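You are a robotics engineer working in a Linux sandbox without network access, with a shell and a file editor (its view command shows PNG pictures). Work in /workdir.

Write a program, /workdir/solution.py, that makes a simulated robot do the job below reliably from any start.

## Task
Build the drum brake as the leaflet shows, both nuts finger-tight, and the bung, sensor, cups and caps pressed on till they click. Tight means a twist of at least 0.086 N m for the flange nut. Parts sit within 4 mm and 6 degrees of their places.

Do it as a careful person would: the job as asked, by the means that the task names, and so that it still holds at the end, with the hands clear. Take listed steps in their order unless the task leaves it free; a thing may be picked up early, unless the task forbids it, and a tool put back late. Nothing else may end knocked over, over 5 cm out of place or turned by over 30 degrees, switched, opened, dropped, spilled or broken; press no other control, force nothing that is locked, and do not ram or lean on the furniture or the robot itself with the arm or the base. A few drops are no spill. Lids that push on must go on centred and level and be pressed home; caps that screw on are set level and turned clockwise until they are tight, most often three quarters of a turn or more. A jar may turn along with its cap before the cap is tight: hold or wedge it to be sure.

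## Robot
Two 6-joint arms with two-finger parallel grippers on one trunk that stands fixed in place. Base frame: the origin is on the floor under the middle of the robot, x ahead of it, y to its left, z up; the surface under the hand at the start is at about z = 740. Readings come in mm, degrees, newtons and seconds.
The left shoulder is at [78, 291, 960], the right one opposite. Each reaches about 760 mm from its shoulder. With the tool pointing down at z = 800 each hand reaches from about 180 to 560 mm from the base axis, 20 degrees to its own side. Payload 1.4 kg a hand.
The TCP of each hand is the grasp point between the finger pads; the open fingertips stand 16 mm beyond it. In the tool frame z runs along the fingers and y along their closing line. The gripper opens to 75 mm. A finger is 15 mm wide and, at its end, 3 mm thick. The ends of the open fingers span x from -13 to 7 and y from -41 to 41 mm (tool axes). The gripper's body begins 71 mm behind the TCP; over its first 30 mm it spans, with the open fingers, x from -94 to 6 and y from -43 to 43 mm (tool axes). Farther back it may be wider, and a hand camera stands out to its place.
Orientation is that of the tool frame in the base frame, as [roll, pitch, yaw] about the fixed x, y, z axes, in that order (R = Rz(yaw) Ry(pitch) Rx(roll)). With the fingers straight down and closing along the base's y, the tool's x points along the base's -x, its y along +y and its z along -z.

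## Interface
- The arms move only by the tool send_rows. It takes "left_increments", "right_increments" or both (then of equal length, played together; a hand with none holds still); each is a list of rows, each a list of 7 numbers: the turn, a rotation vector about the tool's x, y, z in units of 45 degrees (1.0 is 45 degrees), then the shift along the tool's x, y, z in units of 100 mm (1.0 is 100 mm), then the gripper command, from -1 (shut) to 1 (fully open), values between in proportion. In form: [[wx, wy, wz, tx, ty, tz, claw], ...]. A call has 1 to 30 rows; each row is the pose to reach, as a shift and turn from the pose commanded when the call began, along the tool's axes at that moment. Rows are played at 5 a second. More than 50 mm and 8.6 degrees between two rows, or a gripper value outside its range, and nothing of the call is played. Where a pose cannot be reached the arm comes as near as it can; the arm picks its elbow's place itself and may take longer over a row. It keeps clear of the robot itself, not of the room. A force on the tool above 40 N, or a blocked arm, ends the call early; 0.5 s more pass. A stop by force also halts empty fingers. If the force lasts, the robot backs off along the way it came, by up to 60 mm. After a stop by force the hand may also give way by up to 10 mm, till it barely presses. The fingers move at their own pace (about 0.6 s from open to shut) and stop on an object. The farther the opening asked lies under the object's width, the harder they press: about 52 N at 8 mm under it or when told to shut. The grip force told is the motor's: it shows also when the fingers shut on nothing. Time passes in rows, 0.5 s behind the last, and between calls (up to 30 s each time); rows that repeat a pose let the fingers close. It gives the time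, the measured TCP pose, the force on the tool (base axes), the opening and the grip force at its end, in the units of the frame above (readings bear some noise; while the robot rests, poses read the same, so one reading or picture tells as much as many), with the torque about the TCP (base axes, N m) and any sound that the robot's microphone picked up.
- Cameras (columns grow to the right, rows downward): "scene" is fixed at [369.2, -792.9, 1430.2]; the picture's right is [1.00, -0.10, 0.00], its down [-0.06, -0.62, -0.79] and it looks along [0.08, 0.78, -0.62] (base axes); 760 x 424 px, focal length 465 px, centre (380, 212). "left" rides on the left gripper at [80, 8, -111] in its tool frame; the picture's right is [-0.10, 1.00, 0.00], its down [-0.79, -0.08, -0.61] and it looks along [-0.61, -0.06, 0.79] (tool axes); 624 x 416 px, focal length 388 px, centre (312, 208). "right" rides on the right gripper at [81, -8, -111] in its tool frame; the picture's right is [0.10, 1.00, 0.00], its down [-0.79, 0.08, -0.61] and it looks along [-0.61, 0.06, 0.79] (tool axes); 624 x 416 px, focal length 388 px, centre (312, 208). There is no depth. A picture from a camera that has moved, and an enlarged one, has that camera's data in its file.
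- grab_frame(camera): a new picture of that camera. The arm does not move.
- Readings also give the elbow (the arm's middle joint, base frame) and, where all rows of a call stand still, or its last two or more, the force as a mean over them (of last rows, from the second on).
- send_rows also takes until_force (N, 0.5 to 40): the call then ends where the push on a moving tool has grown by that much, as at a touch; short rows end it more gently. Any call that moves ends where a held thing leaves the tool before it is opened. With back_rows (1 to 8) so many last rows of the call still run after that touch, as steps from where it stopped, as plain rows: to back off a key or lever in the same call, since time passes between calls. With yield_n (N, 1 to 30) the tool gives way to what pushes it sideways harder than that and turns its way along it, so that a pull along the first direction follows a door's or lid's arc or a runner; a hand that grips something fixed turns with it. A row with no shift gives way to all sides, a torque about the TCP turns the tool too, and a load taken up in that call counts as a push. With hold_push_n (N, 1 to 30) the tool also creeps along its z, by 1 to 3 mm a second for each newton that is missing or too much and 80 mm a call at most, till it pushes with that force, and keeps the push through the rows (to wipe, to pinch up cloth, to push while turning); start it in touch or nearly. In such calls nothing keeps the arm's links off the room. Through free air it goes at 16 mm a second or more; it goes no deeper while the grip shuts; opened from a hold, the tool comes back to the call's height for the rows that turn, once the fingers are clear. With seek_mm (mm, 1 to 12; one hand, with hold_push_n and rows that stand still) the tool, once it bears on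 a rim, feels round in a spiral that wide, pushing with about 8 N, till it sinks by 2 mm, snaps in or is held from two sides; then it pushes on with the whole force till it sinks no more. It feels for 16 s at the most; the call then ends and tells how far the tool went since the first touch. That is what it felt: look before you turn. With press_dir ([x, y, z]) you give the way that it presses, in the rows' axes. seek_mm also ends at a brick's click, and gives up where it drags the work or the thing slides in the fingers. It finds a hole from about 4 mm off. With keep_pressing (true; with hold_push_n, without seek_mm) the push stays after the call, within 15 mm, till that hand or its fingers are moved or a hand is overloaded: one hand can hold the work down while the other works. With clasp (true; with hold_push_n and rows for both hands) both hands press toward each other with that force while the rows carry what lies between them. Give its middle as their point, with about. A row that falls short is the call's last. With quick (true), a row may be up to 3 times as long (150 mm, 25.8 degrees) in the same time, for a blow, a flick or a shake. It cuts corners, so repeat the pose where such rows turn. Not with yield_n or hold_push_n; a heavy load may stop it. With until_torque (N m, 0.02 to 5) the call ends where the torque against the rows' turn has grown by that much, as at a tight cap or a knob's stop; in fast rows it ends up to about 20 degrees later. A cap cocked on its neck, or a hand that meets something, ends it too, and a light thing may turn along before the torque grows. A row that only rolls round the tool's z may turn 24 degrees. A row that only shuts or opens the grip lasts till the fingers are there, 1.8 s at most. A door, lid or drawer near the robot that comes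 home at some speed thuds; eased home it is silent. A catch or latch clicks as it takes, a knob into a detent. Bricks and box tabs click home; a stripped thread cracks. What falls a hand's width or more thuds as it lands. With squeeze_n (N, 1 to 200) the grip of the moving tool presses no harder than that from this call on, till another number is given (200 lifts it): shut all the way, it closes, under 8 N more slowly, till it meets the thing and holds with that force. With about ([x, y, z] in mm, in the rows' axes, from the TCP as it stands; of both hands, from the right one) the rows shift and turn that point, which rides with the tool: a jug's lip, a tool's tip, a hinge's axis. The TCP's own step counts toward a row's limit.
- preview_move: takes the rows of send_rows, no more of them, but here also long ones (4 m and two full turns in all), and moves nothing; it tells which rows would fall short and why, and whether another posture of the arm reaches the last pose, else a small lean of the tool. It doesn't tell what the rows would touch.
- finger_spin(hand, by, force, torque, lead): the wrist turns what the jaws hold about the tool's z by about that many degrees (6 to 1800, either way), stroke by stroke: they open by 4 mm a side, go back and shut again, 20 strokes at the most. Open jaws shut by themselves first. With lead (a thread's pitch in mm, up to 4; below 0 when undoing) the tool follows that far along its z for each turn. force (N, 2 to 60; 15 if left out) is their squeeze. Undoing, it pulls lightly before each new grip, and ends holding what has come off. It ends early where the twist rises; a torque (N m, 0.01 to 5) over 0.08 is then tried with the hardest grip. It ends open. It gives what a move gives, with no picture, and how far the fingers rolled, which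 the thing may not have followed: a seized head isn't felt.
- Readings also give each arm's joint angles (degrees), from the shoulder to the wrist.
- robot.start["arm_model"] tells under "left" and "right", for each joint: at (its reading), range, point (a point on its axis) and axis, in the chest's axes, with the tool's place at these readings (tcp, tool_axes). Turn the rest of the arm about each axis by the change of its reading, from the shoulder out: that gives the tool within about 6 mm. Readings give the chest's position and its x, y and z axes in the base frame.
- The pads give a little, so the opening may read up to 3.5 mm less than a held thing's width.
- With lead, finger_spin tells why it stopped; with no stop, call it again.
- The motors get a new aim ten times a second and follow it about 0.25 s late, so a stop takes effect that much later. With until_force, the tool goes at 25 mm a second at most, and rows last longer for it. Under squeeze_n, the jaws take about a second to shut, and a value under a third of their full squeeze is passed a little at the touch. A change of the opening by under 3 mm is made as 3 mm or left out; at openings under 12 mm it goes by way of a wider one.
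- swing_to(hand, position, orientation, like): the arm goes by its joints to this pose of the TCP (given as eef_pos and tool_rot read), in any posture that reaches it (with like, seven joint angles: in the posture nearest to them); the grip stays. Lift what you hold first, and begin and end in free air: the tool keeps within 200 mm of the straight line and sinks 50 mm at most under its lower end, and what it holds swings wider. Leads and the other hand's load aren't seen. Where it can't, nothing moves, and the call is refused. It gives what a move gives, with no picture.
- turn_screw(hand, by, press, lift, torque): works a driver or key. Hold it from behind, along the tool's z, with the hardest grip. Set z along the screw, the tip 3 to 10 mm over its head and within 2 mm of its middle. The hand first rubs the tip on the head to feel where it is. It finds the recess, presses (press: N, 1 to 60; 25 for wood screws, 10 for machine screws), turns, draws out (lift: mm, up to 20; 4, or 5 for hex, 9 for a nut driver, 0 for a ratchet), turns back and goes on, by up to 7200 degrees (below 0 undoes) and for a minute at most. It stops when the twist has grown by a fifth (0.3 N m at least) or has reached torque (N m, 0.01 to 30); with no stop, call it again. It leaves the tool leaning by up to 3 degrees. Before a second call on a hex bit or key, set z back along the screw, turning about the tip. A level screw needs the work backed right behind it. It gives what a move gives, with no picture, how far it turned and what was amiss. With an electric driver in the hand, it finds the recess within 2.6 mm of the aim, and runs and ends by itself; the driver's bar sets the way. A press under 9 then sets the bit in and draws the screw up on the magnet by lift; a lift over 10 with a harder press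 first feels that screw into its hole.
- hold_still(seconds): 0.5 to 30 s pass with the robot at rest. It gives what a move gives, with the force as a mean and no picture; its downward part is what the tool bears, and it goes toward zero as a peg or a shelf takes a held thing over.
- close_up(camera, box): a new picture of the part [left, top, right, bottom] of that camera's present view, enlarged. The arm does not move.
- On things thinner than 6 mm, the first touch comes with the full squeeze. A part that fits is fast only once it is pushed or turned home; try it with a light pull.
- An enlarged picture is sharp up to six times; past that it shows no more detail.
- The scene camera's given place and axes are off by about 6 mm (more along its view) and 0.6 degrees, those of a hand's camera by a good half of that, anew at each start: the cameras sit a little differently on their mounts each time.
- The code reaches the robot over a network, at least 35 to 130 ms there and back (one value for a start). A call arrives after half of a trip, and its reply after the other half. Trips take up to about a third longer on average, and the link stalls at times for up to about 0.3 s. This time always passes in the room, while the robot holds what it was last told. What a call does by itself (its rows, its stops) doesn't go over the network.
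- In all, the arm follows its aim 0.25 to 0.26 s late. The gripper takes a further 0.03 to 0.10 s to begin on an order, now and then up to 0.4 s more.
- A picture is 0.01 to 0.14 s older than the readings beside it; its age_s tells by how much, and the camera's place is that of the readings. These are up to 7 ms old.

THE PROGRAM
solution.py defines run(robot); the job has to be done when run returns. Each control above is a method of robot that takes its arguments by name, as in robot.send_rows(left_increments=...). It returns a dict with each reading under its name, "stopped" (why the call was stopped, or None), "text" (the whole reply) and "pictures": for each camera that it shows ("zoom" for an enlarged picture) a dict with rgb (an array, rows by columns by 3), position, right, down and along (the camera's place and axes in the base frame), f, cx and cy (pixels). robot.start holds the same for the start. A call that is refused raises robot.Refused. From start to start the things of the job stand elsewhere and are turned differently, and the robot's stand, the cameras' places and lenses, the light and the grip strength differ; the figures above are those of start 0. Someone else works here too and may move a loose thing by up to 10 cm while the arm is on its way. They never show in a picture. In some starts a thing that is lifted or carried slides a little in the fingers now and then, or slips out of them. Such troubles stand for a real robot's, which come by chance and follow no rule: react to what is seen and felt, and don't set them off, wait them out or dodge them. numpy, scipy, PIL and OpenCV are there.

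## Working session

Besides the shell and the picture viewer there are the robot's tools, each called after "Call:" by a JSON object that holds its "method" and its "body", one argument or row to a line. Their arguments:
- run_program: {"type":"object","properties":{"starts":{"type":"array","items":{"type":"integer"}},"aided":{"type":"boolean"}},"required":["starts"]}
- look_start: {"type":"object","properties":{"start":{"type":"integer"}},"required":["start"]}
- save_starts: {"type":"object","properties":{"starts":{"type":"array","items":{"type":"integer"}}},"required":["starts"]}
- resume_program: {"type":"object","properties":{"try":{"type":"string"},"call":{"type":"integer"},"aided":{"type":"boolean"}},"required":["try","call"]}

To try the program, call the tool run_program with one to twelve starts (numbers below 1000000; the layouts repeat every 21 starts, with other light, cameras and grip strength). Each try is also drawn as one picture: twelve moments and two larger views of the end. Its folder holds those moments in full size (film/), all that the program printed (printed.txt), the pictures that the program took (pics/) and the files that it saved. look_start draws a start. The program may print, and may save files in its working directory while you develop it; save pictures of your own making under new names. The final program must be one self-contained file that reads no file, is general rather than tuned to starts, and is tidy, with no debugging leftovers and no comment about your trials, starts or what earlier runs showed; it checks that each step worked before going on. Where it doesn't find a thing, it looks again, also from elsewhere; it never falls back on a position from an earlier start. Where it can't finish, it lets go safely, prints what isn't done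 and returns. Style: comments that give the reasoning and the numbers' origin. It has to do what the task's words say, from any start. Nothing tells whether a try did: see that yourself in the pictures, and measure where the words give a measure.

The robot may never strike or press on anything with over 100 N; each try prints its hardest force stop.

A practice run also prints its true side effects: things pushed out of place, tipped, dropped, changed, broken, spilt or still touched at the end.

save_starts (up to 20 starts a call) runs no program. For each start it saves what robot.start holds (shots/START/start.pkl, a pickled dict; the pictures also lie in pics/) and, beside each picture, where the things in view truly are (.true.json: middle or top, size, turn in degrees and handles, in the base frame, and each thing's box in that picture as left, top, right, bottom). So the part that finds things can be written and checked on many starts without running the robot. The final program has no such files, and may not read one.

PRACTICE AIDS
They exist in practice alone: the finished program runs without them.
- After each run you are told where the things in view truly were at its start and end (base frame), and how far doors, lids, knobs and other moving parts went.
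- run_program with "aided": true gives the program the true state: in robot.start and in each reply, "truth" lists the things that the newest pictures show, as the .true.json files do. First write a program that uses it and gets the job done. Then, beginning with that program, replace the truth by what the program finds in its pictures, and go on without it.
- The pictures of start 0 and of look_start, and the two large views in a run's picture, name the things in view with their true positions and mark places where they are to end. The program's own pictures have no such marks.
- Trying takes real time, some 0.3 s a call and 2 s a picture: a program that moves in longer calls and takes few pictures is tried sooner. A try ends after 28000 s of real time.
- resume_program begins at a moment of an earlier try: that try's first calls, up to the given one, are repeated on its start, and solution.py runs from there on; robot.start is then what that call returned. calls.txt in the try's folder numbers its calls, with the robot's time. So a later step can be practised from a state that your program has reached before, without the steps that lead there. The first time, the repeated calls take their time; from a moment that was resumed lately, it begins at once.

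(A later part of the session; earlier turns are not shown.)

```bash
cd /workdir/dev; cat src/10_geo* src/20_parts*
```

```text
"""Builds the drum brake of the leaflet with two soft arms and their hand cameras.

The arms' readings are off by millimetres and degrees, while the parts fit their pins within a millimetre. So every
part is known by its shape, and its pose is measured by fitting the shape's edges to the hand cameras' pictures. One
Kalman filter holds the parts' poses together with the arms' errors. Each part is then picked with a grasp that is
planned for both ends of its way, steered over its seat by eye, lowered, pressed or screwed home, and checked.

Lengths are in mm, angles in degrees, forces in N. Poses are 4 x 4 matrices.
"""
from contextlib import suppress
from dataclasses import dataclass, field, replace
from functools import cached_property, lru_cache
from itertools import product

import cv2
import numpy as np
from scipy.linalg import block_diag
from scipy.spatial import ConvexHull, Delaunay, KDTree
from scipy.spatial.transform import Rotation

# ---------------------------------------------------------------- poses

UP = np.array([0.0, 0.0, 1.0])


def turn(x=0.0, y=0.0, z=0.0):
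    """The pose that turns by a rotation vector."""
    pose = np.eye(4)
    pose[:3, :3] = cv2.Rodrigues(np.radians([x, y, z], dtype=float))[0]
    return pose


def shift(x=0.0, y=0.0, z=0.0):
    pose = np.eye(4)
    pose[:3, 3] = x, y, z
    return pose


def inv(pose):
    back = np.eye(4)
    back[:3, :3] = pose[:3, :3].T
    back[:3, 3] = -pose[:3, :3].T @ pose[:3, 3]
    return back


def from_twist(twist):
    """A small motion, given as three shifts and a rotation vector, as a pose."""
    return shift(*twist[:3]) @ turn(*twist[3:])


def from_twists(twists):
    poses = np.tile(np.eye(4), (len(twists), 1, 1))
    poses[:, :3, :3] = Rotation.from_rotvec(twists[:, 3:], degrees=True).as_matrix()
    poses[:, :3, 3] = twists[:, :3]
    return poses


def to_twist(pose):
    return np.r_[pose[:3, 3], Rotation.from_matrix(pose[:3, :3]).as_rotvec(degrees=True)]


def carry(pose):
    """The 6 x 6 matrix that takes a twist from a pose's own frame into the frame that the pose is given in."""
    rot, out = pose[:3, :3], np.zeros((6, 6))
    out[:3, :3] = out[3:, 3:] = rot
    out[:3, 3:] = np.cross(pose[:3, 3], rot, axisb=0, axisc=0) * np.pi / 180
    return out


def apply(pose, points):
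    return np.asarray(points, float) @ pose[:3, :3].T + pose[:3, 3]


def norm(vectors):
    return np.sqrt(np.square(vectors).sum(-1))


def unit(vectors):
    return vectors / (norm(vectors)[..., None] + 1e-12)


def heading(pose):
    return np.degrees(np.arctan2(pose[1, 0], pose[0, 0]))


def lean(pose):
    """The angle between a pose's z axis and that of the frame it is given in."""
    return np.degrees(np.arccos(np.clip(pose[2, 2], -1, 1)))


def spread(*sigmas):
    return np.diag(np.square(np.array(sigmas, float)))


# ---------------------------------------------------------------- shapes

# Median colours in the hand cameras' pictures, scaled to this colour of the table. Bare metal mirrors whatever is
# around it, so it may be of any brightness.
COLOURS = dict(table=(190, 185, 160), dark=(50, 50, 49), post=(24, 24, 22), light=(128, 122, 98), grey=(111, 110, 107),
               web=(130, 132, 128), brown=(75, 64, 47), black=(34, 33, 30), finger=(45, 44, 38), purple=(84, 61, 96),
               yellow=(182, 154, 40), teal=(60, 122, 117), green=(46, 77, 45), red=(124, 47, 39), blue=(45, 69, 113),
               tray=(59, 91, 130), orange=(192, 120, 51), brass=(150, 125, 50), metal=(150, 148, 135))
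TOLERANCES = dict(table=0.045, metal=0.11)   # of the hue, where it doesn't go with the colour's strength
PAINTS = list(COLOURS)
PALETTE = np.array(list(COLOURS.values()), float)


class Shape:
    """Triangles, which hide things, and line pieces, which may show as edges.

    A line has the normals of the two faces beside it if it shows only as an outline, and zeros if it is a crease."""

    def __init__(self, triangles, paints, lines, normals):
        self.triangles, self.paints, self.lines, self.normals = triangles, paints, lines, normals

    def __add__(self, other):
        return Shape(*(np.concatenate([getattr(self, name), getattr(other, name)])
                       for name in ("triangles", "paints", "lines", "normals")))

    def __radd__(self, zero):
        return self

    def at(self, pose):
        return Shape(apply(pose, self.triangles), self.paints, apply(pose, self.lines), self.normals @ pose[:3, :3].T)

    def mirrored(self):
        flip = np.array([1.0, -1.0, 1.0])
        return Shape((self.triangles * flip)[:, ::-1], self.paints, self.lines * flip, self.normals * flip)

    def plain(self):
        """The same solid without edges to look for."""
        return Shape(self.triangles, self.paints, self.lines[:0], self.normals[:0])

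    @cached_property
    def corners(self):
        points = self.triangles.reshape(-1, 3)
        return points[ConvexHull(points).vertices]

    @cached_property
    def cloud(self):
        """Points all over the surface, about 2 mm apart."""
        steps = np.ceil(norm(self.triangles - np.roll(self.triangles, 1, 1)).max(1) / 2).astype(int)
        points = []
        for count in np.unique(steps[steps > 0]):
            shares = np.array([(i, j, count - i - j) for i in range(count + 1) for j in range(count + 1 - i)]) / count
            points.append((shares @ self.triangles[steps == count]).reshape(-1, 3))
        points = np.concatenate(points)
        return points[np.unique(np.round(points / 2) @ (1e6, 1e3, 1), return_index=True)[1]]


def loft(rings, paint, creases=None):
    """The skin over a stack of closed rings of points, anticlockwise seen from above and listed upwards.

    There is one paint, or one for each band between two rings; creases names the rings that show as edges."""
    rings = np.asarray(rings, float)
    ahead = np.roll(rings, -1, 1)
    a, b, c, d = rings[:-1], ahead[:-1], ahead[1:], rings[1:]
    normal = unit(np.cross(c - a, d - b))
    beside = np.stack([normal, np.roll(normal, 1, 1)], 2)
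    beside[(beside[:, :, 0] * beside[:, :, 1]).sum(-1) < np.cos(np.radians(32))] = 0
    around = np.stack([rings, ahead], 2)[slice(None) if creases is None else list(creases)].reshape(-1, 2, 3)
    names = np.broadcast_to([PAINTS.index(name) for name in paint.split()], len(a))
    return Shape(np.stack([np.stack([a, b, c], 2), np.stack([a, c, d], 2)], 2).reshape(-1, 3, 3),
                 np.repeat(names, 2 * rings.shape[1]),
                 np.concatenate([around, np.stack([a, d], 2).reshape(-1, 2, 3)]),
                 np.concatenate([np.zeros_like(around), beside.reshape(-1, 2, 3)]))


def arc(radius, first=0.0, last=345.0, count=24, x=0.0, y=0.0):
    angles = np.radians(np.linspace(first, last, count))
    return np.c_[x + radius * np.cos(angles), y + radius * np.sin(angles)]


def level(outline, z):
    return np.c_[outline, np.full(len(outline), z)]


def lathe(profile, paint, x=0.0, y=0.0, count=24, creases=None):
    """A turned piece. The profile of (radius, height) runs up the outside and down the inside."""
    return loft([level(arc(r, 0, 360 - 360 / count, count, x, y), z) for r, z in profile], paint, creases)


def slab(outline, low, high, paint, holes=(), depths=None):
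    """A flat piece with an anticlockwise outline and round holes (x, y, radius), whose depths may have another paint."""
    outline = np.asarray(outline, float)
    bores = [arc(r, x=x, y=y) for x, y, r in holes]
    walls = loft([level(outline, low), level(outline, high)], paint)
    for hole in holes:
        walls += (lathe([(hole[2], high), (hole[2], low), (0, low)], depths, *hole[:2], creases=(0,)) if depths
                  else lathe([(hole[2], high), (hole[2], low)], paint, *hole[:2]))
    # Points along the long sides keep the triangles of the faces inside the outline.
    sides = [np.linspace(a, b, int(norm(b - a) / 10) + 1, endpoint=False)
             for a, b in zip(outline, np.roll(outline, -1, 0))]
    points = np.concatenate(sides + bores)
    faces = points[Delaunay(points).simplices]
    faces = faces[[cv2.pointPolygonTest(outline.astype(np.float32), tuple(middle), False) > 0
                   and all(norm(middle - (x, y)) > r for x, y, r in holes) for middle in faces.mean(1)]]
    faces = np.concatenate([np.insert(faces, 2, high, 2), np.insert(faces[:, ::-1], 2, low, 2)])
    return walls + Shape(faces, np.full(len(faces), PAINTS.index(paint)), walls.lines[:0], walls.normals[:0])


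def oblong(length, width, corner=0.0, x=0.0, y=0.0):
    """The outline of a rectangle, with round corners if wanted."""
    return np.concatenate([arc(corner, 90 * k, 90 * k + 90, 5 if corner else 1,
                               x + sx * (length / 2 - corner), y + sy * (width / 2 - corner))
                           for k, (sx, sy) in enumerate([(1, 1), (-1, 1), (-1, -1), (1, -1)])])


def band(inner, outer, first, last, low, high, paint):
    """A curved wall between two radii and two angles."""
    section = np.array([(inner, low), (inner, high), (outer, high), (outer, low)], float)
    angles = np.linspace(first, last, 25)
    rings = [apply(turn(z=angle), np.insert(section, 1, 0, 1)) for angle in angles]
    return loft([np.tile(rings[0].mean(0), (4, 1))] + rings + [np.tile(rings[-1].mean(0), (4, 1))], paint, (1, -2))


def pin(x, y, radius, low, high):
    return lathe([(radius, low), (radius, high - 1.1), (radius - 1.1, high), (0, high)], "metal", x, y, 18)


# ---------------------------------------------------------------- the brake's parts
# All sizes were measured in enlarged pictures of the parts, the seats in the leaflet's drawings. The plate's frame
# has its origin in the middle of the plate's floor and its x axis towards the wheel cylinder's socket.

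TABLE = 740.0            # the table's height, as the task gives it
FLOOR = TABLE + 28.0     # the plate's floor, on its pedestal
RAILS = TABLE + 13.0     # the top of the rails that flat parts lie on in the tray
ALONG_Y = turn(x=-90)    # lays a turned piece down


def shade(radius):
    """The darkness at the bottom of a deep hole."""
    return lathe([(radius, 0.8), (0, 0.8)], "dark").plain()


def dish_shape():
    return (lathe([(113, -5.3), (113, 8.2), (110.7, 8.2), (110.7, 0), (0, 0)], "post dark post dark", count=72)
            + lathe([(15.7, 0), (15.7, 4.3), (0, 4.3)], "metal light", count=36))


def plate_shape():
    shape = dish_shape()
    for x, y, outer, inner, top in ((-27, 29, 11, 7.15, 12.2), (-24, -22, 10, 6.2, 6.2)):
        shape += lathe([(outer, 0), (outer, top - 0.5), (outer - 0.5, top), (inner + 1.25, top), (inner, top - 1.25),
                        (inner, 0)], "dark light light light dark", x, y, creases=(1, 4))
    side = pin(-78, 15, 4, 0, 37) + pin(0, 79, 2.5, 0, 41)
    for x, y in ((-77, 34), (-12, 62), (72, 48)):
        side += lathe([(4.8, 0), (4.8, 14), (3.8, 15), (0, 15)], "post post dark", x, y, 18, (0, 2))
    outer, inner = oblong(33, 35, x=72), oblong(26.8, 28.8, x=72)
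    socket = loft([level(outer, 0), level(outer, 6), level(inner, 6), level(inner, 0)], "dark light dark", (1, 2))
    pedestal = slab(oblong(84, 254), -28, -22, "grey") + sum(
        lathe([(7, -22), (7, -16), (0, -16)], "metal", x, y, 6) for x in (-31, 31) for y in (-115, 115))
    return shape + side + side.mirrored() + socket + pedestal.plain()


def tray_shape():
    return slab(oblong(194, 120), 0, 3, "tray") + sum(
        slab(oblong(192, 5, y=y), 3, 13, "tray") for y in (-56.5, -14, 14, 56.5))


def cylinder_shape():
    end = [(0, -38), (4, -38), (5, -37), (5, -33), (9.9, -33), (13.6, -24), (13, -24)]
    body = lathe(end + [(r, -z) for r, z in end[::-1]],
                 "metal metal metal black black black grey black black black metal metal metal",
                 count=32, creases=(1, 4, 5, 8, 9, 12))
    return body.at(shift(z=20.4) @ ALONG_Y) + slab(oblong(26, 28, 1), 0, 10, "grey")


def shoe_shape(third_pin):
    """A shoe as it sits on the plate's left side."""
    inner = [(-68, 25.2), (-62, 34), (-45, 36), (-28, 46), (0, 52), (26, 48), (42, 42), (60, 39.1)]
    return (slab(np.r_[arc(93.5, 25.2, 164.2, 25), inner], 15, 18, "web", [(0, 79, 3.15)])
            + band(93.5, 95.5, 32.2, 147.8, 0, 33, "web") + band(95.5, 100, 35, 145, 1, 32, "brown")
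            + pin(48, 60, 3, 18, 30.5) + pin(-57, 44, 3, 18, 29.5) + pin(*third_pin, 3, 18, 26.5))


def nut_shape():
    hexagon = [level(arc(r / np.cos(np.pi / 6), 0, 300, 6), z) for r, z in ((6.4, 1.6), (6.4, 11.4), (6, 11.8), (3.4, 11.8))]
    return (lathe([(4.3, 0), (8.25, 0), (8.25, 1.6), (6.4, 3)], "metal", creases=(0, 1, 2)) + loft(hexagon, "metal", (1, 2))
            + lathe([(4.8, 11.8), (4.3, 11.8), (4.3, 0)], "metal", creases=(1,)) + shade(4.3))


def pawl_shape():
    outline = np.r_[arc(7.45, -78, 102, 7, 48, 60), [(29.9, 64.6)], arc(6.1, 60, 215, 6, 16, 66), [(11.6, 58), (7.7, 51.2)],
                    arc(4.4, 180, 360, 7, 12.1, 27.2), [(16.4, 48.5), (19.4, 53.7), (24.6, 50.4), (28.3, 49.6)]]
    return slab(outline, 0, 3, "orange", [(48, 60, 3.5), (16, 66, 3.5)]) + pin(28, 57, 3, 3, 15)


def lever_shape():
    outline = np.r_[arc(7.4, -94, 86, 7, 48, -60), [(30, -50), (-28.6, -47)], arc(7.3, 50, 230, 7, -41, -44),
                    [(-36.5, -59.8), (-32.4, -61.6), (29.3, -64.8)]]
    return (slab(outline, 0, 3, "brass", [(48, -60, 3.5), (-32, -54, 3.5)]) + pin(28, -57, 3, 3, 15)
            + slab(oblong(10, 2.4, 0, -41.3, -41), 3, 13.5, "brass"))


def strut_shape():
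    fork = slab([(7, 44.2), (7, 64), (3.9, 64), (3.9, 52.4), (-3.9, 52.4), (-3.9, 64), (-7, 64), (-7, 44.2)], 0, 8, "metal")
    rod = (lathe([(4, -44.2), (4, 44.2)], "metal", creases=())
           + lathe([(4, 24), (9.5, 24), (9.5, 28), (4, 28)], "brass", creases=(1, 2)))
    return rod.at(shift(z=4) @ ALONG_Y) + fork + fork.at(turn(z=180))


def spring_shape(span, coil, paint):
    """A return spring: a close-wound coil between two eyes of round wire."""
    wire = np.insert(arc(1.1, 330, 0, 12, 5.4, 1.1), 1, 0, 1)
    end = (loft([apply(shift(y=span / 2) @ turn(z=angle), wire) for angle in range(0, 361, 20)], paint, ())
           + lathe([(1.1, coil / 2), (1.1, span / 2 - 5.4)], paint, count=12, creases=()).at(shift(z=1.1) @ ALONG_Y))
    body = lathe([(0, -coil / 2), (5.55, -coil / 2), (5.55, coil / 2), (0, coil / 2)], paint, creases=(1, 2))
    return body.at(shift(z=6) @ ALONG_Y) + end + end.mirrored()


@dataclass
class Grip:
    """A way to hold a part, in the part's frame."""
    point: tuple            # midway between the pads
    yaw: float              # 0 closes along y
    width: float
    sink: float             # how far the fingertips reach below the point
    swings: tuple = (0,)    # turns out of the level that the closing line may take, on a round bar
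    cost: float = 0.0       # how much less welcome it is than the best grip


@dataclass(eq=False)
class Kind:
    """One sort of part. Its own frame has its origin on the underside, and the plate's axes when it is seated."""
    name: str
    shape: Shape
    paint: str              # the colour to look for
    symmetry: int = 1       # equal poses in one turn; 0 if it is round
    seats: list = field(default_factory=list)
    travel: float = 0.0     # how far above the seat it first meets its pin or hole
    grips: list = field(default_factory=list)
    tows: list = field(default_factory=list)   # grips that do only for sliding it over the table
    clicks: bool = False
    screws: bool = False
    spots: tuple = (None,)  # where that colour may show, if not in the middle
    in_tray: bool = False
    pegs: tuple = ()        # the pins of other parts that it goes onto: their kind, and x and y in the plate's frame
    drop: float = 0.0       # how far above the seat it is let go
    rolls: tuple = ()       # the turns about its y axis at which it may come to rest after a fall
    highest: float = 3.2    # how high it may seem on its seat; one that is caught on a pin or rim is mostly 6 mm high

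    @cached_property
    def middle(self):
        return (self.shape.corners.min(0) + self.shape.corners.max(0)) / 2

    @cached_property
    def size(self):
        return norm(self.shape.corners - self.middle).max()

    @property
    def fastens(self):
        return self.clicks or self.screws

    def rest(self, height, x=0, y=0):
        """Its pose on a level when it is tipped about its axes by these angles."""
        return shift(z=height - apply(turn(x, y), self.shape.corners)[:, 2].min()) @ turn(x, y)

    def turns(self, step=15):
        """The turns that leave it looking the same."""
        return [turn(z=angle) for angle in np.arange(0, 360, 360 / self.symmetry if self.symmetry else step)]


def in_place(name, shape, paint, origin, **more):
    """A kind whose shape is given in the plate's frame."""
    return Kind(name, shape.at(shift(-origin[0], -origin[1])), paint, 1, [origin], **more)


def rim_grips(side):
    return [Grip((96.75 * np.cos(np.radians(angle)), side * (96.75 * np.sin(np.radians(angle)) - 70), 27),
                 side * (angle - 90), 6.5, 7, cost=abs(angle - 90) / 15) for angle in range(70, 111, 10)]


def pin_grips(x, y):
    return [Grip((x, y, 10), yaw, 6, 5) for yaw in range(0, 180, 15)]


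def bar_grips(z, width, sink, places, swings):
    return [Grip((0, y, z), 90, width, sink, swings, abs(y) / 15) for y in places]


def eye_grips(span):
    return [Grip((0, span / 2, 1.1), yaw, 13, 1.3) for yaw in range(0, 360, 15)]


ROLLS = (30, 60, 90, 120, 150, 180)   # half of them will do for a part whose two faces are alike
DISH = Kind("plate's round outline", dish_shape(), "dark", 0)
PLATE = Kind("backing plate", plate_shape(), "dark")
TRAY = Kind("tray", tray_shape(), "tray", 2)
SENSOR = Kind("sensor", lathe([(0, 0), (7, 0), (7, 10), (9.5, 10), (9.5, 25), (8.5, 26), (5, 26), (5, 33.5), (4.4, 34.1), (0, 34.1)],
                              "black black purple purple purple purple metal metal metal", creases=(1, 3, 4, 5, 7, 8)),
              "purple", 0, [(-27, 29, 2)], 10, [Grip((0, 0, 21), 0, 19, 6)], clicks=True, rolls=ROLLS)
BUNG = Kind("bung", lathe([(0, 0), (6, 0), (6, 5.2), (9, 5.2), (9, 13.4), (7.5, 15.9), (0, 15.9)], "yellow", creases=(3, 4, 5)),
            "yellow", 0, [(-24, -22, 2)], 4.2, [Grip((0, 0, 11), 0, 18, 4)], clicks=True, rolls=ROLLS)
BLOCK = Kind("anchor block", slab(oblong(20, 48, 3), 0, 18, "grey", [(0, 15, 4.3), (0, -15, 4.3)], "dark"), "grey", 2,
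             [(-78, 0, 0)], 37, [Grip((0, 0, 12), 90, 20, 7), Grip((0, 0, 12), 0, 48, 7, cost=0.5)], rolls=ROLLS[:3])
# Seated, it seems 0.5 mm low; with one edge of its foot on the socket's rim, it is only 2 mm higher.
CYLINDER = Kind("wheel cylinder", cylinder_shape(), "grey", 2, [(72, 0, 0)], 6,
                bar_grips(20.4, 26, 4.5, (0,), (-20, -10, 0, 10, 20)), rolls=(90,), highest=0.5)
LEADING = in_place("leading shoe", shoe_shape((16, 66)), "brown", (0, 70, 0), travel=26, grips=rim_grips(1),
                   spots=level(arc(98, 55, 125, 3, y=-70), 26))
TRAILING = in_place("trailing shoe", shoe_shape((-32, 54)).mirrored(), "brown", (0, -70, 0), travel=26,
                    grips=rim_grips(-1), spots=level(arc(98, -55, -125, 3, y=70), 26))
COVER = Kind("cover plate", slab(oblong(22, 68, 6), 0, 3, "brass", [(0, 15, 4.5), (0, -15, 4.5)]), "brass", 2,
             [(-78, 0, 18)], 19, [Grip((0, 0, 1.5), 90, 22, 4), Grip((0, 0, 1.5), 0, 68, 4, cost=1),
                                  Grip((0, 0, 1.5), 90, 22, 1.5, cost=4)], in_tray=True, drop=3.5)
NUT = Kind("flange nut", nut_shape(), "metal", 6, [(-78, 15, 21), (-78, -15, 21)], 16, [Grip((0, 0, 8.5), 0, 13, 3.5)],
           screws=True, drop=6.5, rolls=ROLLS, highest=9)   # it stands 6.5 mm high on its stud's thread
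# It has 4 mm of play on its pin at y = 79, and settles about 1 mm outwards when it is let go.
GREEN = Kind("hold-down spring", lathe([(8.3, 0.8), (8.3, 13.2), (6.6, 13.2), (6.6, 0.8)], "green") + shade(6.6), "green", 0,
             [(0, 78, 18), (0, -78, 18)], 23, [Grip((0, 0, 8), 0, 16.6, 4)], drop=2, rolls=ROLLS[:3])
CUP = Kind("spring cup", lathe([(2.8, 0), (10.6, 0), (10.6, 2.7), (10.6, 9.1), (9.4, 9.1), (9.4, 4), (3.8, 4), (2.8, 3.2), (2.8, 0)],
                               "metal", count=32, creases=range(2, 9)),
           "metal", 0, [(0, 79, 32), (0, -79, 32)], 9, [Grip((0, 0, 5.5), 0, 21.2, 3.7)], clicks=True, rolls=ROLLS)
PAWL = in_place("pawl", pawl_shape(), "orange", (28, 57, 18), travel=12.5, grips=pin_grips(0, 0), in_tray=True,
                pegs=((LEADING, 48, 60), (LEADING, 16, 66)))
LEVER = in_place("handbrake lever", lever_shape(), "brass", (8, -56, 18), travel=12.5, grips=pin_grips(20, -1), in_tray=True,
                 pegs=((TRAILING, 48, -60), (TRAILING, -32, -54)))
STRUT = Kind("strut", strut_shape(), "brass", 1, [(28, 0, 21)], 12, bar_grips(4, 8, 5, (-10, 0), (-24, -12, 0, 12, 24)),
             spots=((0, 26, 6),), in_tray=True, pegs=((PAWL, 28, 57), (LEVER, 28, -57)), rolls=ROLLS[:3])
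RED = Kind("red spring", spring_shape(120, 62, "red"), "red", 2, [(48, 0, 21)], 9.5,
           bar_grips(6, 11.8, 4, (0,), (-12, 0, 12)) + [Grip((0, 0, 7), 0, 64, 4, cost=2)], eye_grips(120),
           pegs=((LEADING, 48, 60), (TRAILING, 48, -60)), rolls=ROLLS)
BLUE = Kind("blue spring", spring_shape(88, 44, "blue"), "blue", 2, [(-57, 0, 18)], 11.5,
            bar_grips(6, 11.8, 4, (0,), (-12, 0, 12)) + [Grip((0, 0, 7), 0, 46, 4, cost=2)], eye_grips(88),
            pegs=((LEADING, -57, 44), (TRAILING, -57, -44)), rolls=ROLLS)
CAP = Kind("pivot cap", lathe([(0, 7), (3.1, 7), (3.1, 0), (7, 0), (7, 9), (6, 10), (0, 10)], "black black teal teal teal teal",
                              creases=(2, 3, 4, 5)),
           "teal", 0, [(48, 60, 23.2), (48, -60, 23.2)], 7.3, [Grip((0, 0, 6), 0, 14, 3.5)], clicks=True, pegs=RED.pegs, rolls=ROLLS)

# The leaflet's order.
STEPS = [SENSOR, BUNG, BLOCK, CYLINDER, LEADING, TRAILING, COVER, NUT, GREEN, CUP, PAWL, LEVER, STRUT, RED, BLUE, CAP]

# ---------------------------------------------------------------- the hand, in the tool's frame

# Sections through a finger, measured in the hand cameras' pictures: z, x of its front and back, and the distance of its
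# outer and inner face from the pad's plane.
FINGER = np.array([(-68, 9.7, -94, 21.5, 2.2), (-52, 9.7, -78, 21.5, 2.2), (-28, 6.8, -46.9, 14.9, 2.4),
                   (-10.5, 6.8, -27.9, 7.5, 0.8), (14.5, 6.7, -6.8, 3.05, 0), (16, 6.8, -4.3, 2.75, 0)])
FINGER_RINGS = np.array([[(front, inner, z), (front, outer, z), (back, outer, z), (back, inner, z)]
                         for z, front, back, outer, inner in FINGER])
FINGER_SHAPE = loft(FINGER_RINGS, "finger", (5,))
BODY_SHAPE = slab(oblong(102, 130, x=-43), -90, -57, "finger").plain()


@lru_cache(maxsize=8)
def hand_shape(width):
    finger = FINGER_SHAPE.at(shift(y=width / 2))
    return finger + finger.mirrored() + BODY_SHAPE
```

```bash
cd /workdir/dev; cat src/40_arm*
```

```text
# ---------------------------------------------------------------- what is believed, and how surely

class Belief:
    """One Kalman filter for the errors of both arms and of all things, which keep their estimates themselves."""

    def __init__(self):
        self.cov, self.members = np.zeros((0, 0)), []

    def join(self, member, cov):
        """Takes a member in and tells its rows."""
        self.members.append(member)
        self.cov = block_diag(self.cov, cov)
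        return slice(len(self.cov) - len(cov), len(self.cov))

    def widen(self, rows, slope):
        """A slope by some rows as one by all of them."""
        full = np.zeros((len(slope), len(self.cov)))
        full[:, rows] = slope
        return full

    def learn(self, slope, step, before, after):
        """Passes on that a quantity with this slope has moved by a step, and its covariance from before to after."""
        gain = np.linalg.solve(before, slope @ self.cov).T
        for member in self.members:
            member.correct(gain[member.rows] @ step)
        self.cov -= gain @ (before - after) @ gain.T
        self.cov = (self.cov + self.cov.T) / 2

    def tie(self, rows, slope, noise):
        """From now on these rows' error is what the slope makes of the present errors, plus noise."""
        self.cov[rows] = slope @ self.cov
        self.cov[:, rows] = self.cov @ slope.T
        self.cov[rows, rows] += noise


# ---------------------------------------------------------------- the arms
# The links' sizes come from robot.start["arm_model"] and from readings at many poses. Each arm turns about an upright
# axis; shoulder, elbow and wrist pitch work in that plane; then the wrist leans sideways and rolls.

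AXES = dict(left=np.array([60.0, 300.0, 960.0]), right=np.array([60.0, -300.0, 960.0]))
UPPER_ARM, FOREARM, WRIST_LINK, SHOULDER_OUT = 264.0, 252.3, 74.0, 20.0
WRIST_TO_TOOL = turn(y=180) @ shift(44.3, 0, 166.3)
STRAIGHT = UPPER_ARM + FOREARM
STRETCH = 511.0          # from shoulder to wrist; a straighter elbow no longer follows well
# The wrist's pitch reads wrong by degrees, yet a hand that hangs straight down is about where it reads. So for each
# degree the wrist leads its reading by what that degree would cost such a hand.
LEAD = np.radians([WRIST_LINK + 166.3, 0, -44.3])
ROW_SHIFT, ROW_TURN = 42.0, 7.5   # a little under what one row may do
# The first joint's link trails its motor by this much, as pictures of the plate showed, and the others' by less.
BACKLASH = np.array([0.14, 0.04, 0.0, 0.0, 0.0, 0.0])
TOUCH = 9.0              # N; friction and the heaviest part's weight show as up to 7
PULL = 20.0              # N; what doesn't come along with this much is stuck


class Mishap(Exception):
    """Something went wrong with a part, which has to be found and taken anew."""


def stance_of(side, pose):
    """A tool pose as the arm's azimuth, its wrist's distance out from and up from the shoulder, tilt, lean and roll."""
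    wrist = pose @ inv(WRIST_TO_TOOL)
    x, y, z = wrist[:3, 3] - AXES[side]
    azimuth = np.degrees(np.arctan2(y, x))
    rot = turn(z=-azimuth) @ wrist
    tilt = -np.arctan2(rot[0, 2], rot[2, 2])
    return np.array([azimuth, np.hypot(x, y) - SHOULDER_OUT - WRIST_LINK * np.sin(tilt), z + WRIST_LINK * np.cos(tilt),
                     *np.degrees([tilt, np.arcsin(-rot[1, 2]), np.arctan2(rot[1, 0], rot[1, 1])])])


def pose_of(side, stance):
    azimuth, out, up, tilt, sideways, roll = stance
    return (shift(*AXES[side]) @ turn(z=azimuth) @ shift(SHOULDER_OUT + out, 0, up) @ turn(y=-tilt)
            @ shift(z=-WRIST_LINK) @ turn(x=sideways) @ turn(z=roll) @ WRIST_TO_TOOL)


def joints_of(stance):
    azimuth, out, up, tilt, sideways, roll = stance
    bend = np.arccos(np.clip((out ** 2 + up ** 2 - UPPER_ARM ** 2 - FOREARM ** 2) / (2 * UPPER_ARM * FOREARM), -1, 0.9995))
    shoulder = np.arctan2(out, up) - np.arctan2(FOREARM * np.sin(bend), UPPER_ARM + FOREARM * np.cos(bend))
    shoulder, bend = np.degrees([shoulder, bend])
    return np.array([azimuth, shoulder, bend, 180 - tilt - shoulder - bend, sideways, roll])


def stance_at(joints):
    azimuth, shoulder, bend, pitch, sideways, roll = joints
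    angles, links = np.radians([shoulder, shoulder + bend]), np.array([UPPER_ARM, FOREARM])
    return np.array([azimuth, links @ np.sin(angles), links @ np.cos(angles), 180 - shoulder - bend - pitch, sideways, roll])


def lengthened(stance, more):
    return np.r_[stance[0], stance[1:3] * (1 + more / norm(stance[1:3])), stance[3:]]


def lead_along(stance, offset):
    """The part of the wrist's lead that lies along the arm. A stretched elbow doesn't give all of it: pictures of the
    plate show the hand falling short by its square over four times the length that the arm has to spare."""
    return abs(offset[3] * (LEAD[::2] * (np.cos(np.radians(stance[0])), 1)) @ unit(stance[1:3]))


def between(first, last, step=ROW_SHIFT):
    """Poses along the straight way from one pose to another."""
    way, spin = last[:3, 3] - first[:3, 3], to_twist(inv(first) @ last)[3:]
    count = int(max(norm(way) / step, norm(spin) / ROW_TURN)) + 1
    return [shift(*way * share) @ first @ turn(*spin * share) for share in np.arange(1, count + 1) / count]


class Arm:
    """One arm. Its true joints are the readings plus slowly changing offsets plus the play of the moment."""

    def __init__(self, robot, side, belief):
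        self.robot, self.side, self.belief = robot, side, belief
        self.offset, self.play, self.bend = np.zeros(6), np.zeros(6), np.eye(4)
        # The task tells of 2 to 6 degrees at the hand; pictures of the plate put nearly all of it in the wrist.
        self.rows = belief.join(self, block_diag(spread(0.6, 0.5, 0.6, 3.5, 2, 3), spread(0.1, *[0.05] * 5),
                                                 spread(2, 1.5, 5, 0.3, 0.6, 0.3)))
        self.read(robot.start)
        self.command, self.claw, self.sounds = self.reading, 1.0, ""
        self.load, self.gripped = None, 0.0   # the thing in the fingers, and their opening when they took it
        data = robot.start["pictures"][side]
        camera = shift(*data["position"])
        camera[:3, :3] = Rotation.from_matrix(np.c_[data["right"], data["down"], data["along"]]).as_matrix()
        self.mount = inv(self.reading) @ camera
        self.calibrate(Picture(data, None))

    def correct(self, change):
        self.offset, self.play = self.offset + change[:6], self.play + change[6:12]
        self.bend = self.bend @ from_twist(change[12:])

    def read(self, reply):
        self.reading = shift(*reply[self.side + "_eef_pos"])
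        self.reading[:3, :3] = Rotation.from_euler("xyz", reply[self.side + "_tool_rot"], degrees=True).as_matrix()
        self.joints = joints_of(stance_of(self.side, self.reading))
        self.width, self.force = reply[self.side + "_width"], np.array(reply[self.side + "_force"])
        self.twist = -self.reading[:3, 2] @ reply[self.side + "_ft_torque"]   # against a clockwise roll

    def follow(self, reply):
        """Takes a reply's readings in. Whatever has moved is less sure than before."""
        before, was, force = self.joints, self.reading, self.force
        self.read(reply)
        self.sounds += str(reply.get("heard") or "")
        moved, far = self.joints - before, norm(self.reading[:3, 3] - was[:3, 3])
        far += 3 * norm(to_twist(inv(was) @ self.reading)[3:])
        kept = np.exp(-far / np.array([6, 6, 6, 30, 30, 6]))
        self.play = np.clip(self.play * np.where(BACKLASH > 0, 1, kept) - moved * (BACKLASH > 0),
                            -np.maximum(BACKLASH, np.abs(self.play)), np.maximum(BACKLASH, np.abs(self.play)))
        # A push bends the joints, by about 0.2 mm at the tool for each newton.
        bent = spread(0.01, 0.02, 0.03, 0.04, 0.02, 0) * max(norm(self.force - force) - 2, 0) ** 2
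        noise = block_diag(spread(0.03, 0.05, 0.05, 0.1, 0.1, 0.1) * far / 200,
                           spread(0.05, 0.03, 0.04, 0.08, 0.08, 0.1) * (1 - kept ** 2) + bent, np.zeros((6, 6)))
        self.belief.tie(self.rows, self.belief.widen(self.rows, np.diag(np.r_[[1] * 6, kept, [1] * 6])), noise)

    def excess(self, stance):
        """How much longer a stance is than this arm should stretch: with less to spare, the hand would hardly follow."""
        return norm(stance[1:3]) - min(STRETCH, STRAIGHT - 0.8 * lead_along(stance, self.offset))

    def in_reach(self, stance, more=0.0):
        longest = norm(stance[1:3]) - self.excess(stance) + more
        return np.r_[stance[0], min(stance[1], np.sqrt(max(longest ** 2 - stance[2] ** 2, 0))), stance[2:]]

    def tool_with(self, offset, play):
        stance = stance_at(self.joints + offset + play)
        loss = lead_along(stance, offset) ** 2 / (4 * max(STRAIGHT - norm(stance[1:3]), 3))
        return shift(*LEAD * offset[3]) @ pose_of(self.side, lengthened(stance, -loss)) @ self.bend

    @property
    def tool(self):
        """The tool's true pose, as far as it is known."""
        return self.tool_with(self.offset, self.play)

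    @property
    def camera(self):
        return self.tool @ self.mount

    def short_of(self, goal):
        return norm((goal - self.tool)[:3, 3])

    def slope(self):
        """How the tool's true pose changes with the filter's errors."""
        back = inv(self.tool)
        by_joint = [to_twist(back @ self.tool_with(self.offset + step[:6], self.play + step[6:])) for step in 0.01 * np.eye(12)]
        return self.belief.widen(self.rows, np.c_[np.transpose(by_joint) / 0.01, np.eye(6)])

    def stance_for(self, goal):
        """The stance that will be read when the tool truly is at the goal; longer than the arm if that is too far."""
        stance = stance_of(self.side, shift(*-LEAD * self.offset[3]) @ goal @ inv(self.bend))
        lead = lead_along(stance, self.offset)
        spare = max(STRAIGHT - norm(stance[1:3]), 1.1 * lead)
        stance = lengthened(stance, (spare - np.sqrt(spare ** 2 - lead ** 2)) / 2)
        joints = joints_of(stance)
        return stance + stance_at(joints - self.offset) - stance_at(joints)

    def strain(self, goal, short=0, over=0):
        """How awkward a true pose is for the arm: small in the middle of its ranges, infinite beyond them, unless it
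        may fall so far short, or turn so far into the wrist's margins."""
        stance = self.stance_for(goal)
        _, _, bend, pitch, sideways, roll = joints_of(stance)
        excess = self.excess(stance)
        # The wrist pitches to 88 degrees from a line that is 14 degrees off the forearm's, and rolls to 118.
        if excess > short or bend > 140 or max(abs(pitch - 14) - 82, abs(sideways) - 70, abs(roll) - 112) > over:
            return np.inf
        return np.square([max(excess + 41, 0) / 25, max(excess + 13, 0) / 6, roll / 90, sideways / 40]).sum()

    def act(self, aim, **arguments):
        """Has the robot play rows. Tells why it stopped, if it didn't get to its aim."""
        try:
            reply = self.robot.send_rows(**arguments)
        except self.robot.Refused as refusal:
            raise Mishap(f"a move was refused: {refusal}") from None
        self.follow(reply)
        stopped = reply["stopped"] or ("out of reach" if "out of reach" in reply["text"] else None)
        self.command = self.reading if stopped else aim
        if self.load and self.width < 0.5 * self.gripped:
            self.load = None
            raise Mishap("it has slipped out of the fingers")
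        return stopped

    def send(self, commands, **options):
        """Plays commanded poses, with more rows between them where one wouldn't do."""
        if not options.get("quick"):
            commands = [pose for first, last in zip([self.command] + commands, commands) for pose in between(first, last)]
        # The motors swing past their aim for half a second after a brisk step, and the readings with them.
        before, last = (joints_of(stance_of(self.side, pose)) for pose in ([self.command] + commands)[-2:])
        commands = commands + commands[-1:] * int(np.digitize(np.abs(last - before).max(), (0.01, 0.7, 1.5)))
        for first in range(0, len(commands), 30):
            some = commands[first:first + 30]
            steps = [to_twist(inv(self.command) @ pose) for pose in some]
            options[self.side + "_increments"] = [[*map(float, np.r_[step[3:] / 45, step[:3] / 100, self.claw])] for step in steps]
            stopped = self.act(some[-1], **options)
            if stopped:
                return stopped
        return None

    def set_width(self, width):
        """Sets the opening that goes with the next rows."""
        self.claw = float(np.clip(width / 37.5 - 1, -1, 1))

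    def open_to(self, width):
        self.set_width(width)
        self.send([self.command])

    def aim_for(self, goal):
        """The command for a true pose, as a step from the present one, so that the present sag is made up for."""
        way = joints_of(self.stance_for(goal)) - self.joints - self.play
        slack = (BACKLASH * np.sign(way) + self.play) * np.minimum(np.abs(way) / 0.05, 1) * (BACKLASH > 0)
        wanted = pose_of(self.side, stance_at(self.joints + way + slack))
        aim = shift(*(wanted[:3, 3] - self.reading[:3, 3])) @ self.command
        aim[:3, :3] = wanted[:3, :3] @ self.reading[:3, :3].T @ self.command[:3, :3]
        return pose_of(self.side, self.in_reach(stance_of(self.side, aim), 2))

    def steady(self, goal, within, point=(0, 0, 0)):
        """The same goal for a point of the tool, without turning if it is only by so little: the wrist sticks most."""
        if norm(to_twist(inv(self.tool) @ goal)[3:]) > within:
            return goal
        return shift(*apply(goal, point) - apply(self.tool, point)) @ self.tool

    def glide(self, goal, step=ROW_SHIFT, **options):
        """Goes straight to a true pose."""
        return self.send(between(self.command, self.aim_for(goal), step), **options)

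    def settle(self, goal, across=1.0, up=1.0):
        """Nudges the tool to a true pose. The joints stick and slip, so that full steps would only swing round it."""
        for share in (0.8, 0.6, 0.6, 0.5, 0.5):
            miss, spin = (goal - self.tool)[:3, 3], to_twist(inv(self.tool) @ goal)[3:]
            if norm(miss[:2]) < across and abs(miss[2]) < up and norm(spin) < 1.5 or norm(self.force) > TOUCH:
                break
            self.glide(shift(*share * miss) @ self.tool @ turn(*share * spin * (norm(spin) > 1.5)))

    def wriggle(self, goal, radius, rows, twist=0.0, about=None):
        """Goes to a true pose in dying circles, which free the joints of their friction and let a bevel find its way."""
        first, last = self.command, self.aim_for(goal)
        pivot = last[:3, 3] if about is None else last[:3, 3] + about - goal[:3, 3]
        commands = []
        for row in range(1, rows + 1):
            size, angle = min(2 * (1 - row / rows), 1), 2.2 * row
            drop = (first[2, 3] - last[2, 3]) * max(1 - 1.5 * row / rows, 0)
            commands.append(shift(*pivot + (size * radius * np.cos(angle), size * radius * np.sin(angle), drop))
                            @ turn(z=size * twist * np.sin(1.5 * row)) @ shift(*-pivot) @ last)
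        return self.send(commands)

    def press(self, most=37.0):
        """Presses down till a click is heard, then eases off. The robot stops at 40 N; push fits take up to 30."""
        start = self.command
        while "snap" not in self.sounds and self.force[2] < most and start[2, 3] - self.command[2, 3] < 50:
            # The soft arm also pushes sideways, which would jam the part: give way to that.
            step = np.r_[0.2 * self.force[:2], -np.clip(0.5 * (most - self.force[2]), 2, 7)]
            if self.send(between(self.command, shift(*step) @ self.command, 2.5)):
                break
        self.ease(start)
        return "snap" in self.sounds

    def ease(self, above=None):
        """Takes the push off the tool, on the way back to a command from before the push."""
        above = self.command if above is None else above
        for _ in range(5):
            if abs(self.force[2]) < 3.5:
                break
            aim = above.copy()
            aim[2, 3] = self.command[2, 3] + 0.75 * self.force[2]
            self.send(between(self.command, aim, 6))

    def travel(self, goal):
        """Goes to a true pose over the plate's pins, and higher if something is in the way. Tells whether it got there."""
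        if norm(to_twist(inv(self.command) @ self.reading)[3:]) > 2:   # the robot has changed its aim by itself
            self.command = self.reading
        for clear in (FLOOR + 55, FLOOR + 85):
            if not self.send(self.way_over(goal, clear)) or self.short_of(goal) < 15:
                return True
        return False

    def way_over(self, goal, clear):
        """Commands that go up, over and down, with the hand and its load above the given height on the way over."""
        body = np.r_[hand_shape(75).corners, apply(self.load.pose, self.load.kind.shape.corners) if self.load else np.zeros((0, 3))]

        def raised(stance):
            lift = max(clear - apply(pose_of(self.side, stance), body)[:, 2].min(), 0)
            return self.in_reach(stance + (0, 0, lift, 0, 0, 0))

        def drawn_in(stance):
            return stance - (0, max(norm(pose_of(self.side, stance)[:2, 3] - AXES[self.side][:2]) - 550, 0), 0, 0, 0, 0)

        first, last = stance_of(self.side, self.command), self.in_reach(self.stance_for(goal))
        corners = [raised(first), raised(last)]
        # The leaflet stands behind the plate: a wide swing keeps well inside of it.
        if abs(first[0] - last[0]) > 8:
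            corners[1:1] = [drawn_in(stance) for stance in corners]
        way = [raised(a + (b - a) * share) for a, b in zip(corners, corners[1:])
               for share in np.linspace(0, 1, 2 + int(np.abs((b - a) / (3, 36, 36, 5, 6, 6)).max()))]
        # Repeated poses keep the arm, which follows a quarter of a second late, from cutting the two corners.
        return [pose_of(self.side, stance) for stance in way[:1] + way + way[-1:] + [last]]

    def picture(self, box=None):
        reply = (self.robot.grab_frame(camera=self.side) if box is None
                 else self.robot.close_up(camera=self.side, box=[float(edge) for edge in box]))
        return Picture(next(iter(reply["pictures"].values())), self.white)

    def picture_of(self, points):
        """A picture that is enlarged round these points, but not beyond the detail that the shapes are true to."""
        pixels, size = self.lens.project(apply(inv(self.camera), points)), self.lens.size
        low, high = np.clip(pixels.min(0) - 20, 0, size), np.clip(pixels.max(0) + 20, 0, size)
        half = size / 2 * max(((high - low) / size).max(), 0.4)
        middle = np.clip((low + high) / 2, half, size - half)
        return self.picture([*middle - half, *middle + half] if half[0] < 0.4 * size[0] else None)

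    def hand(self):
        """The hand as its camera sees it."""
        return hand_shape(round(self.width, 1)).at(inv(self.mount))

    def calibrate(self, picture):
        """Finds the camera's true place from the open fingers, and its colour cast from the table."""
        colours = picture.rgb[picture.covered(self.hand()) == 0]
        bright = colours.sum(1, dtype=int)
        self.white = picture.white = np.median(colours[bright > 0.8 * np.percentile(bright, 90)], 0)
        self.lens = picture
        cov = carry(self.mount) @ spread(3, 3, 3, 0.35, 0.35, 0.35) @ carry(self.mount).T
        fit = fit_shape(picture, hand_shape(round(self.width, 1)), inv(self.mount), cov)
        if fit and fit.quality > 0.5:
            self.mount = inv(fit.pose)
```

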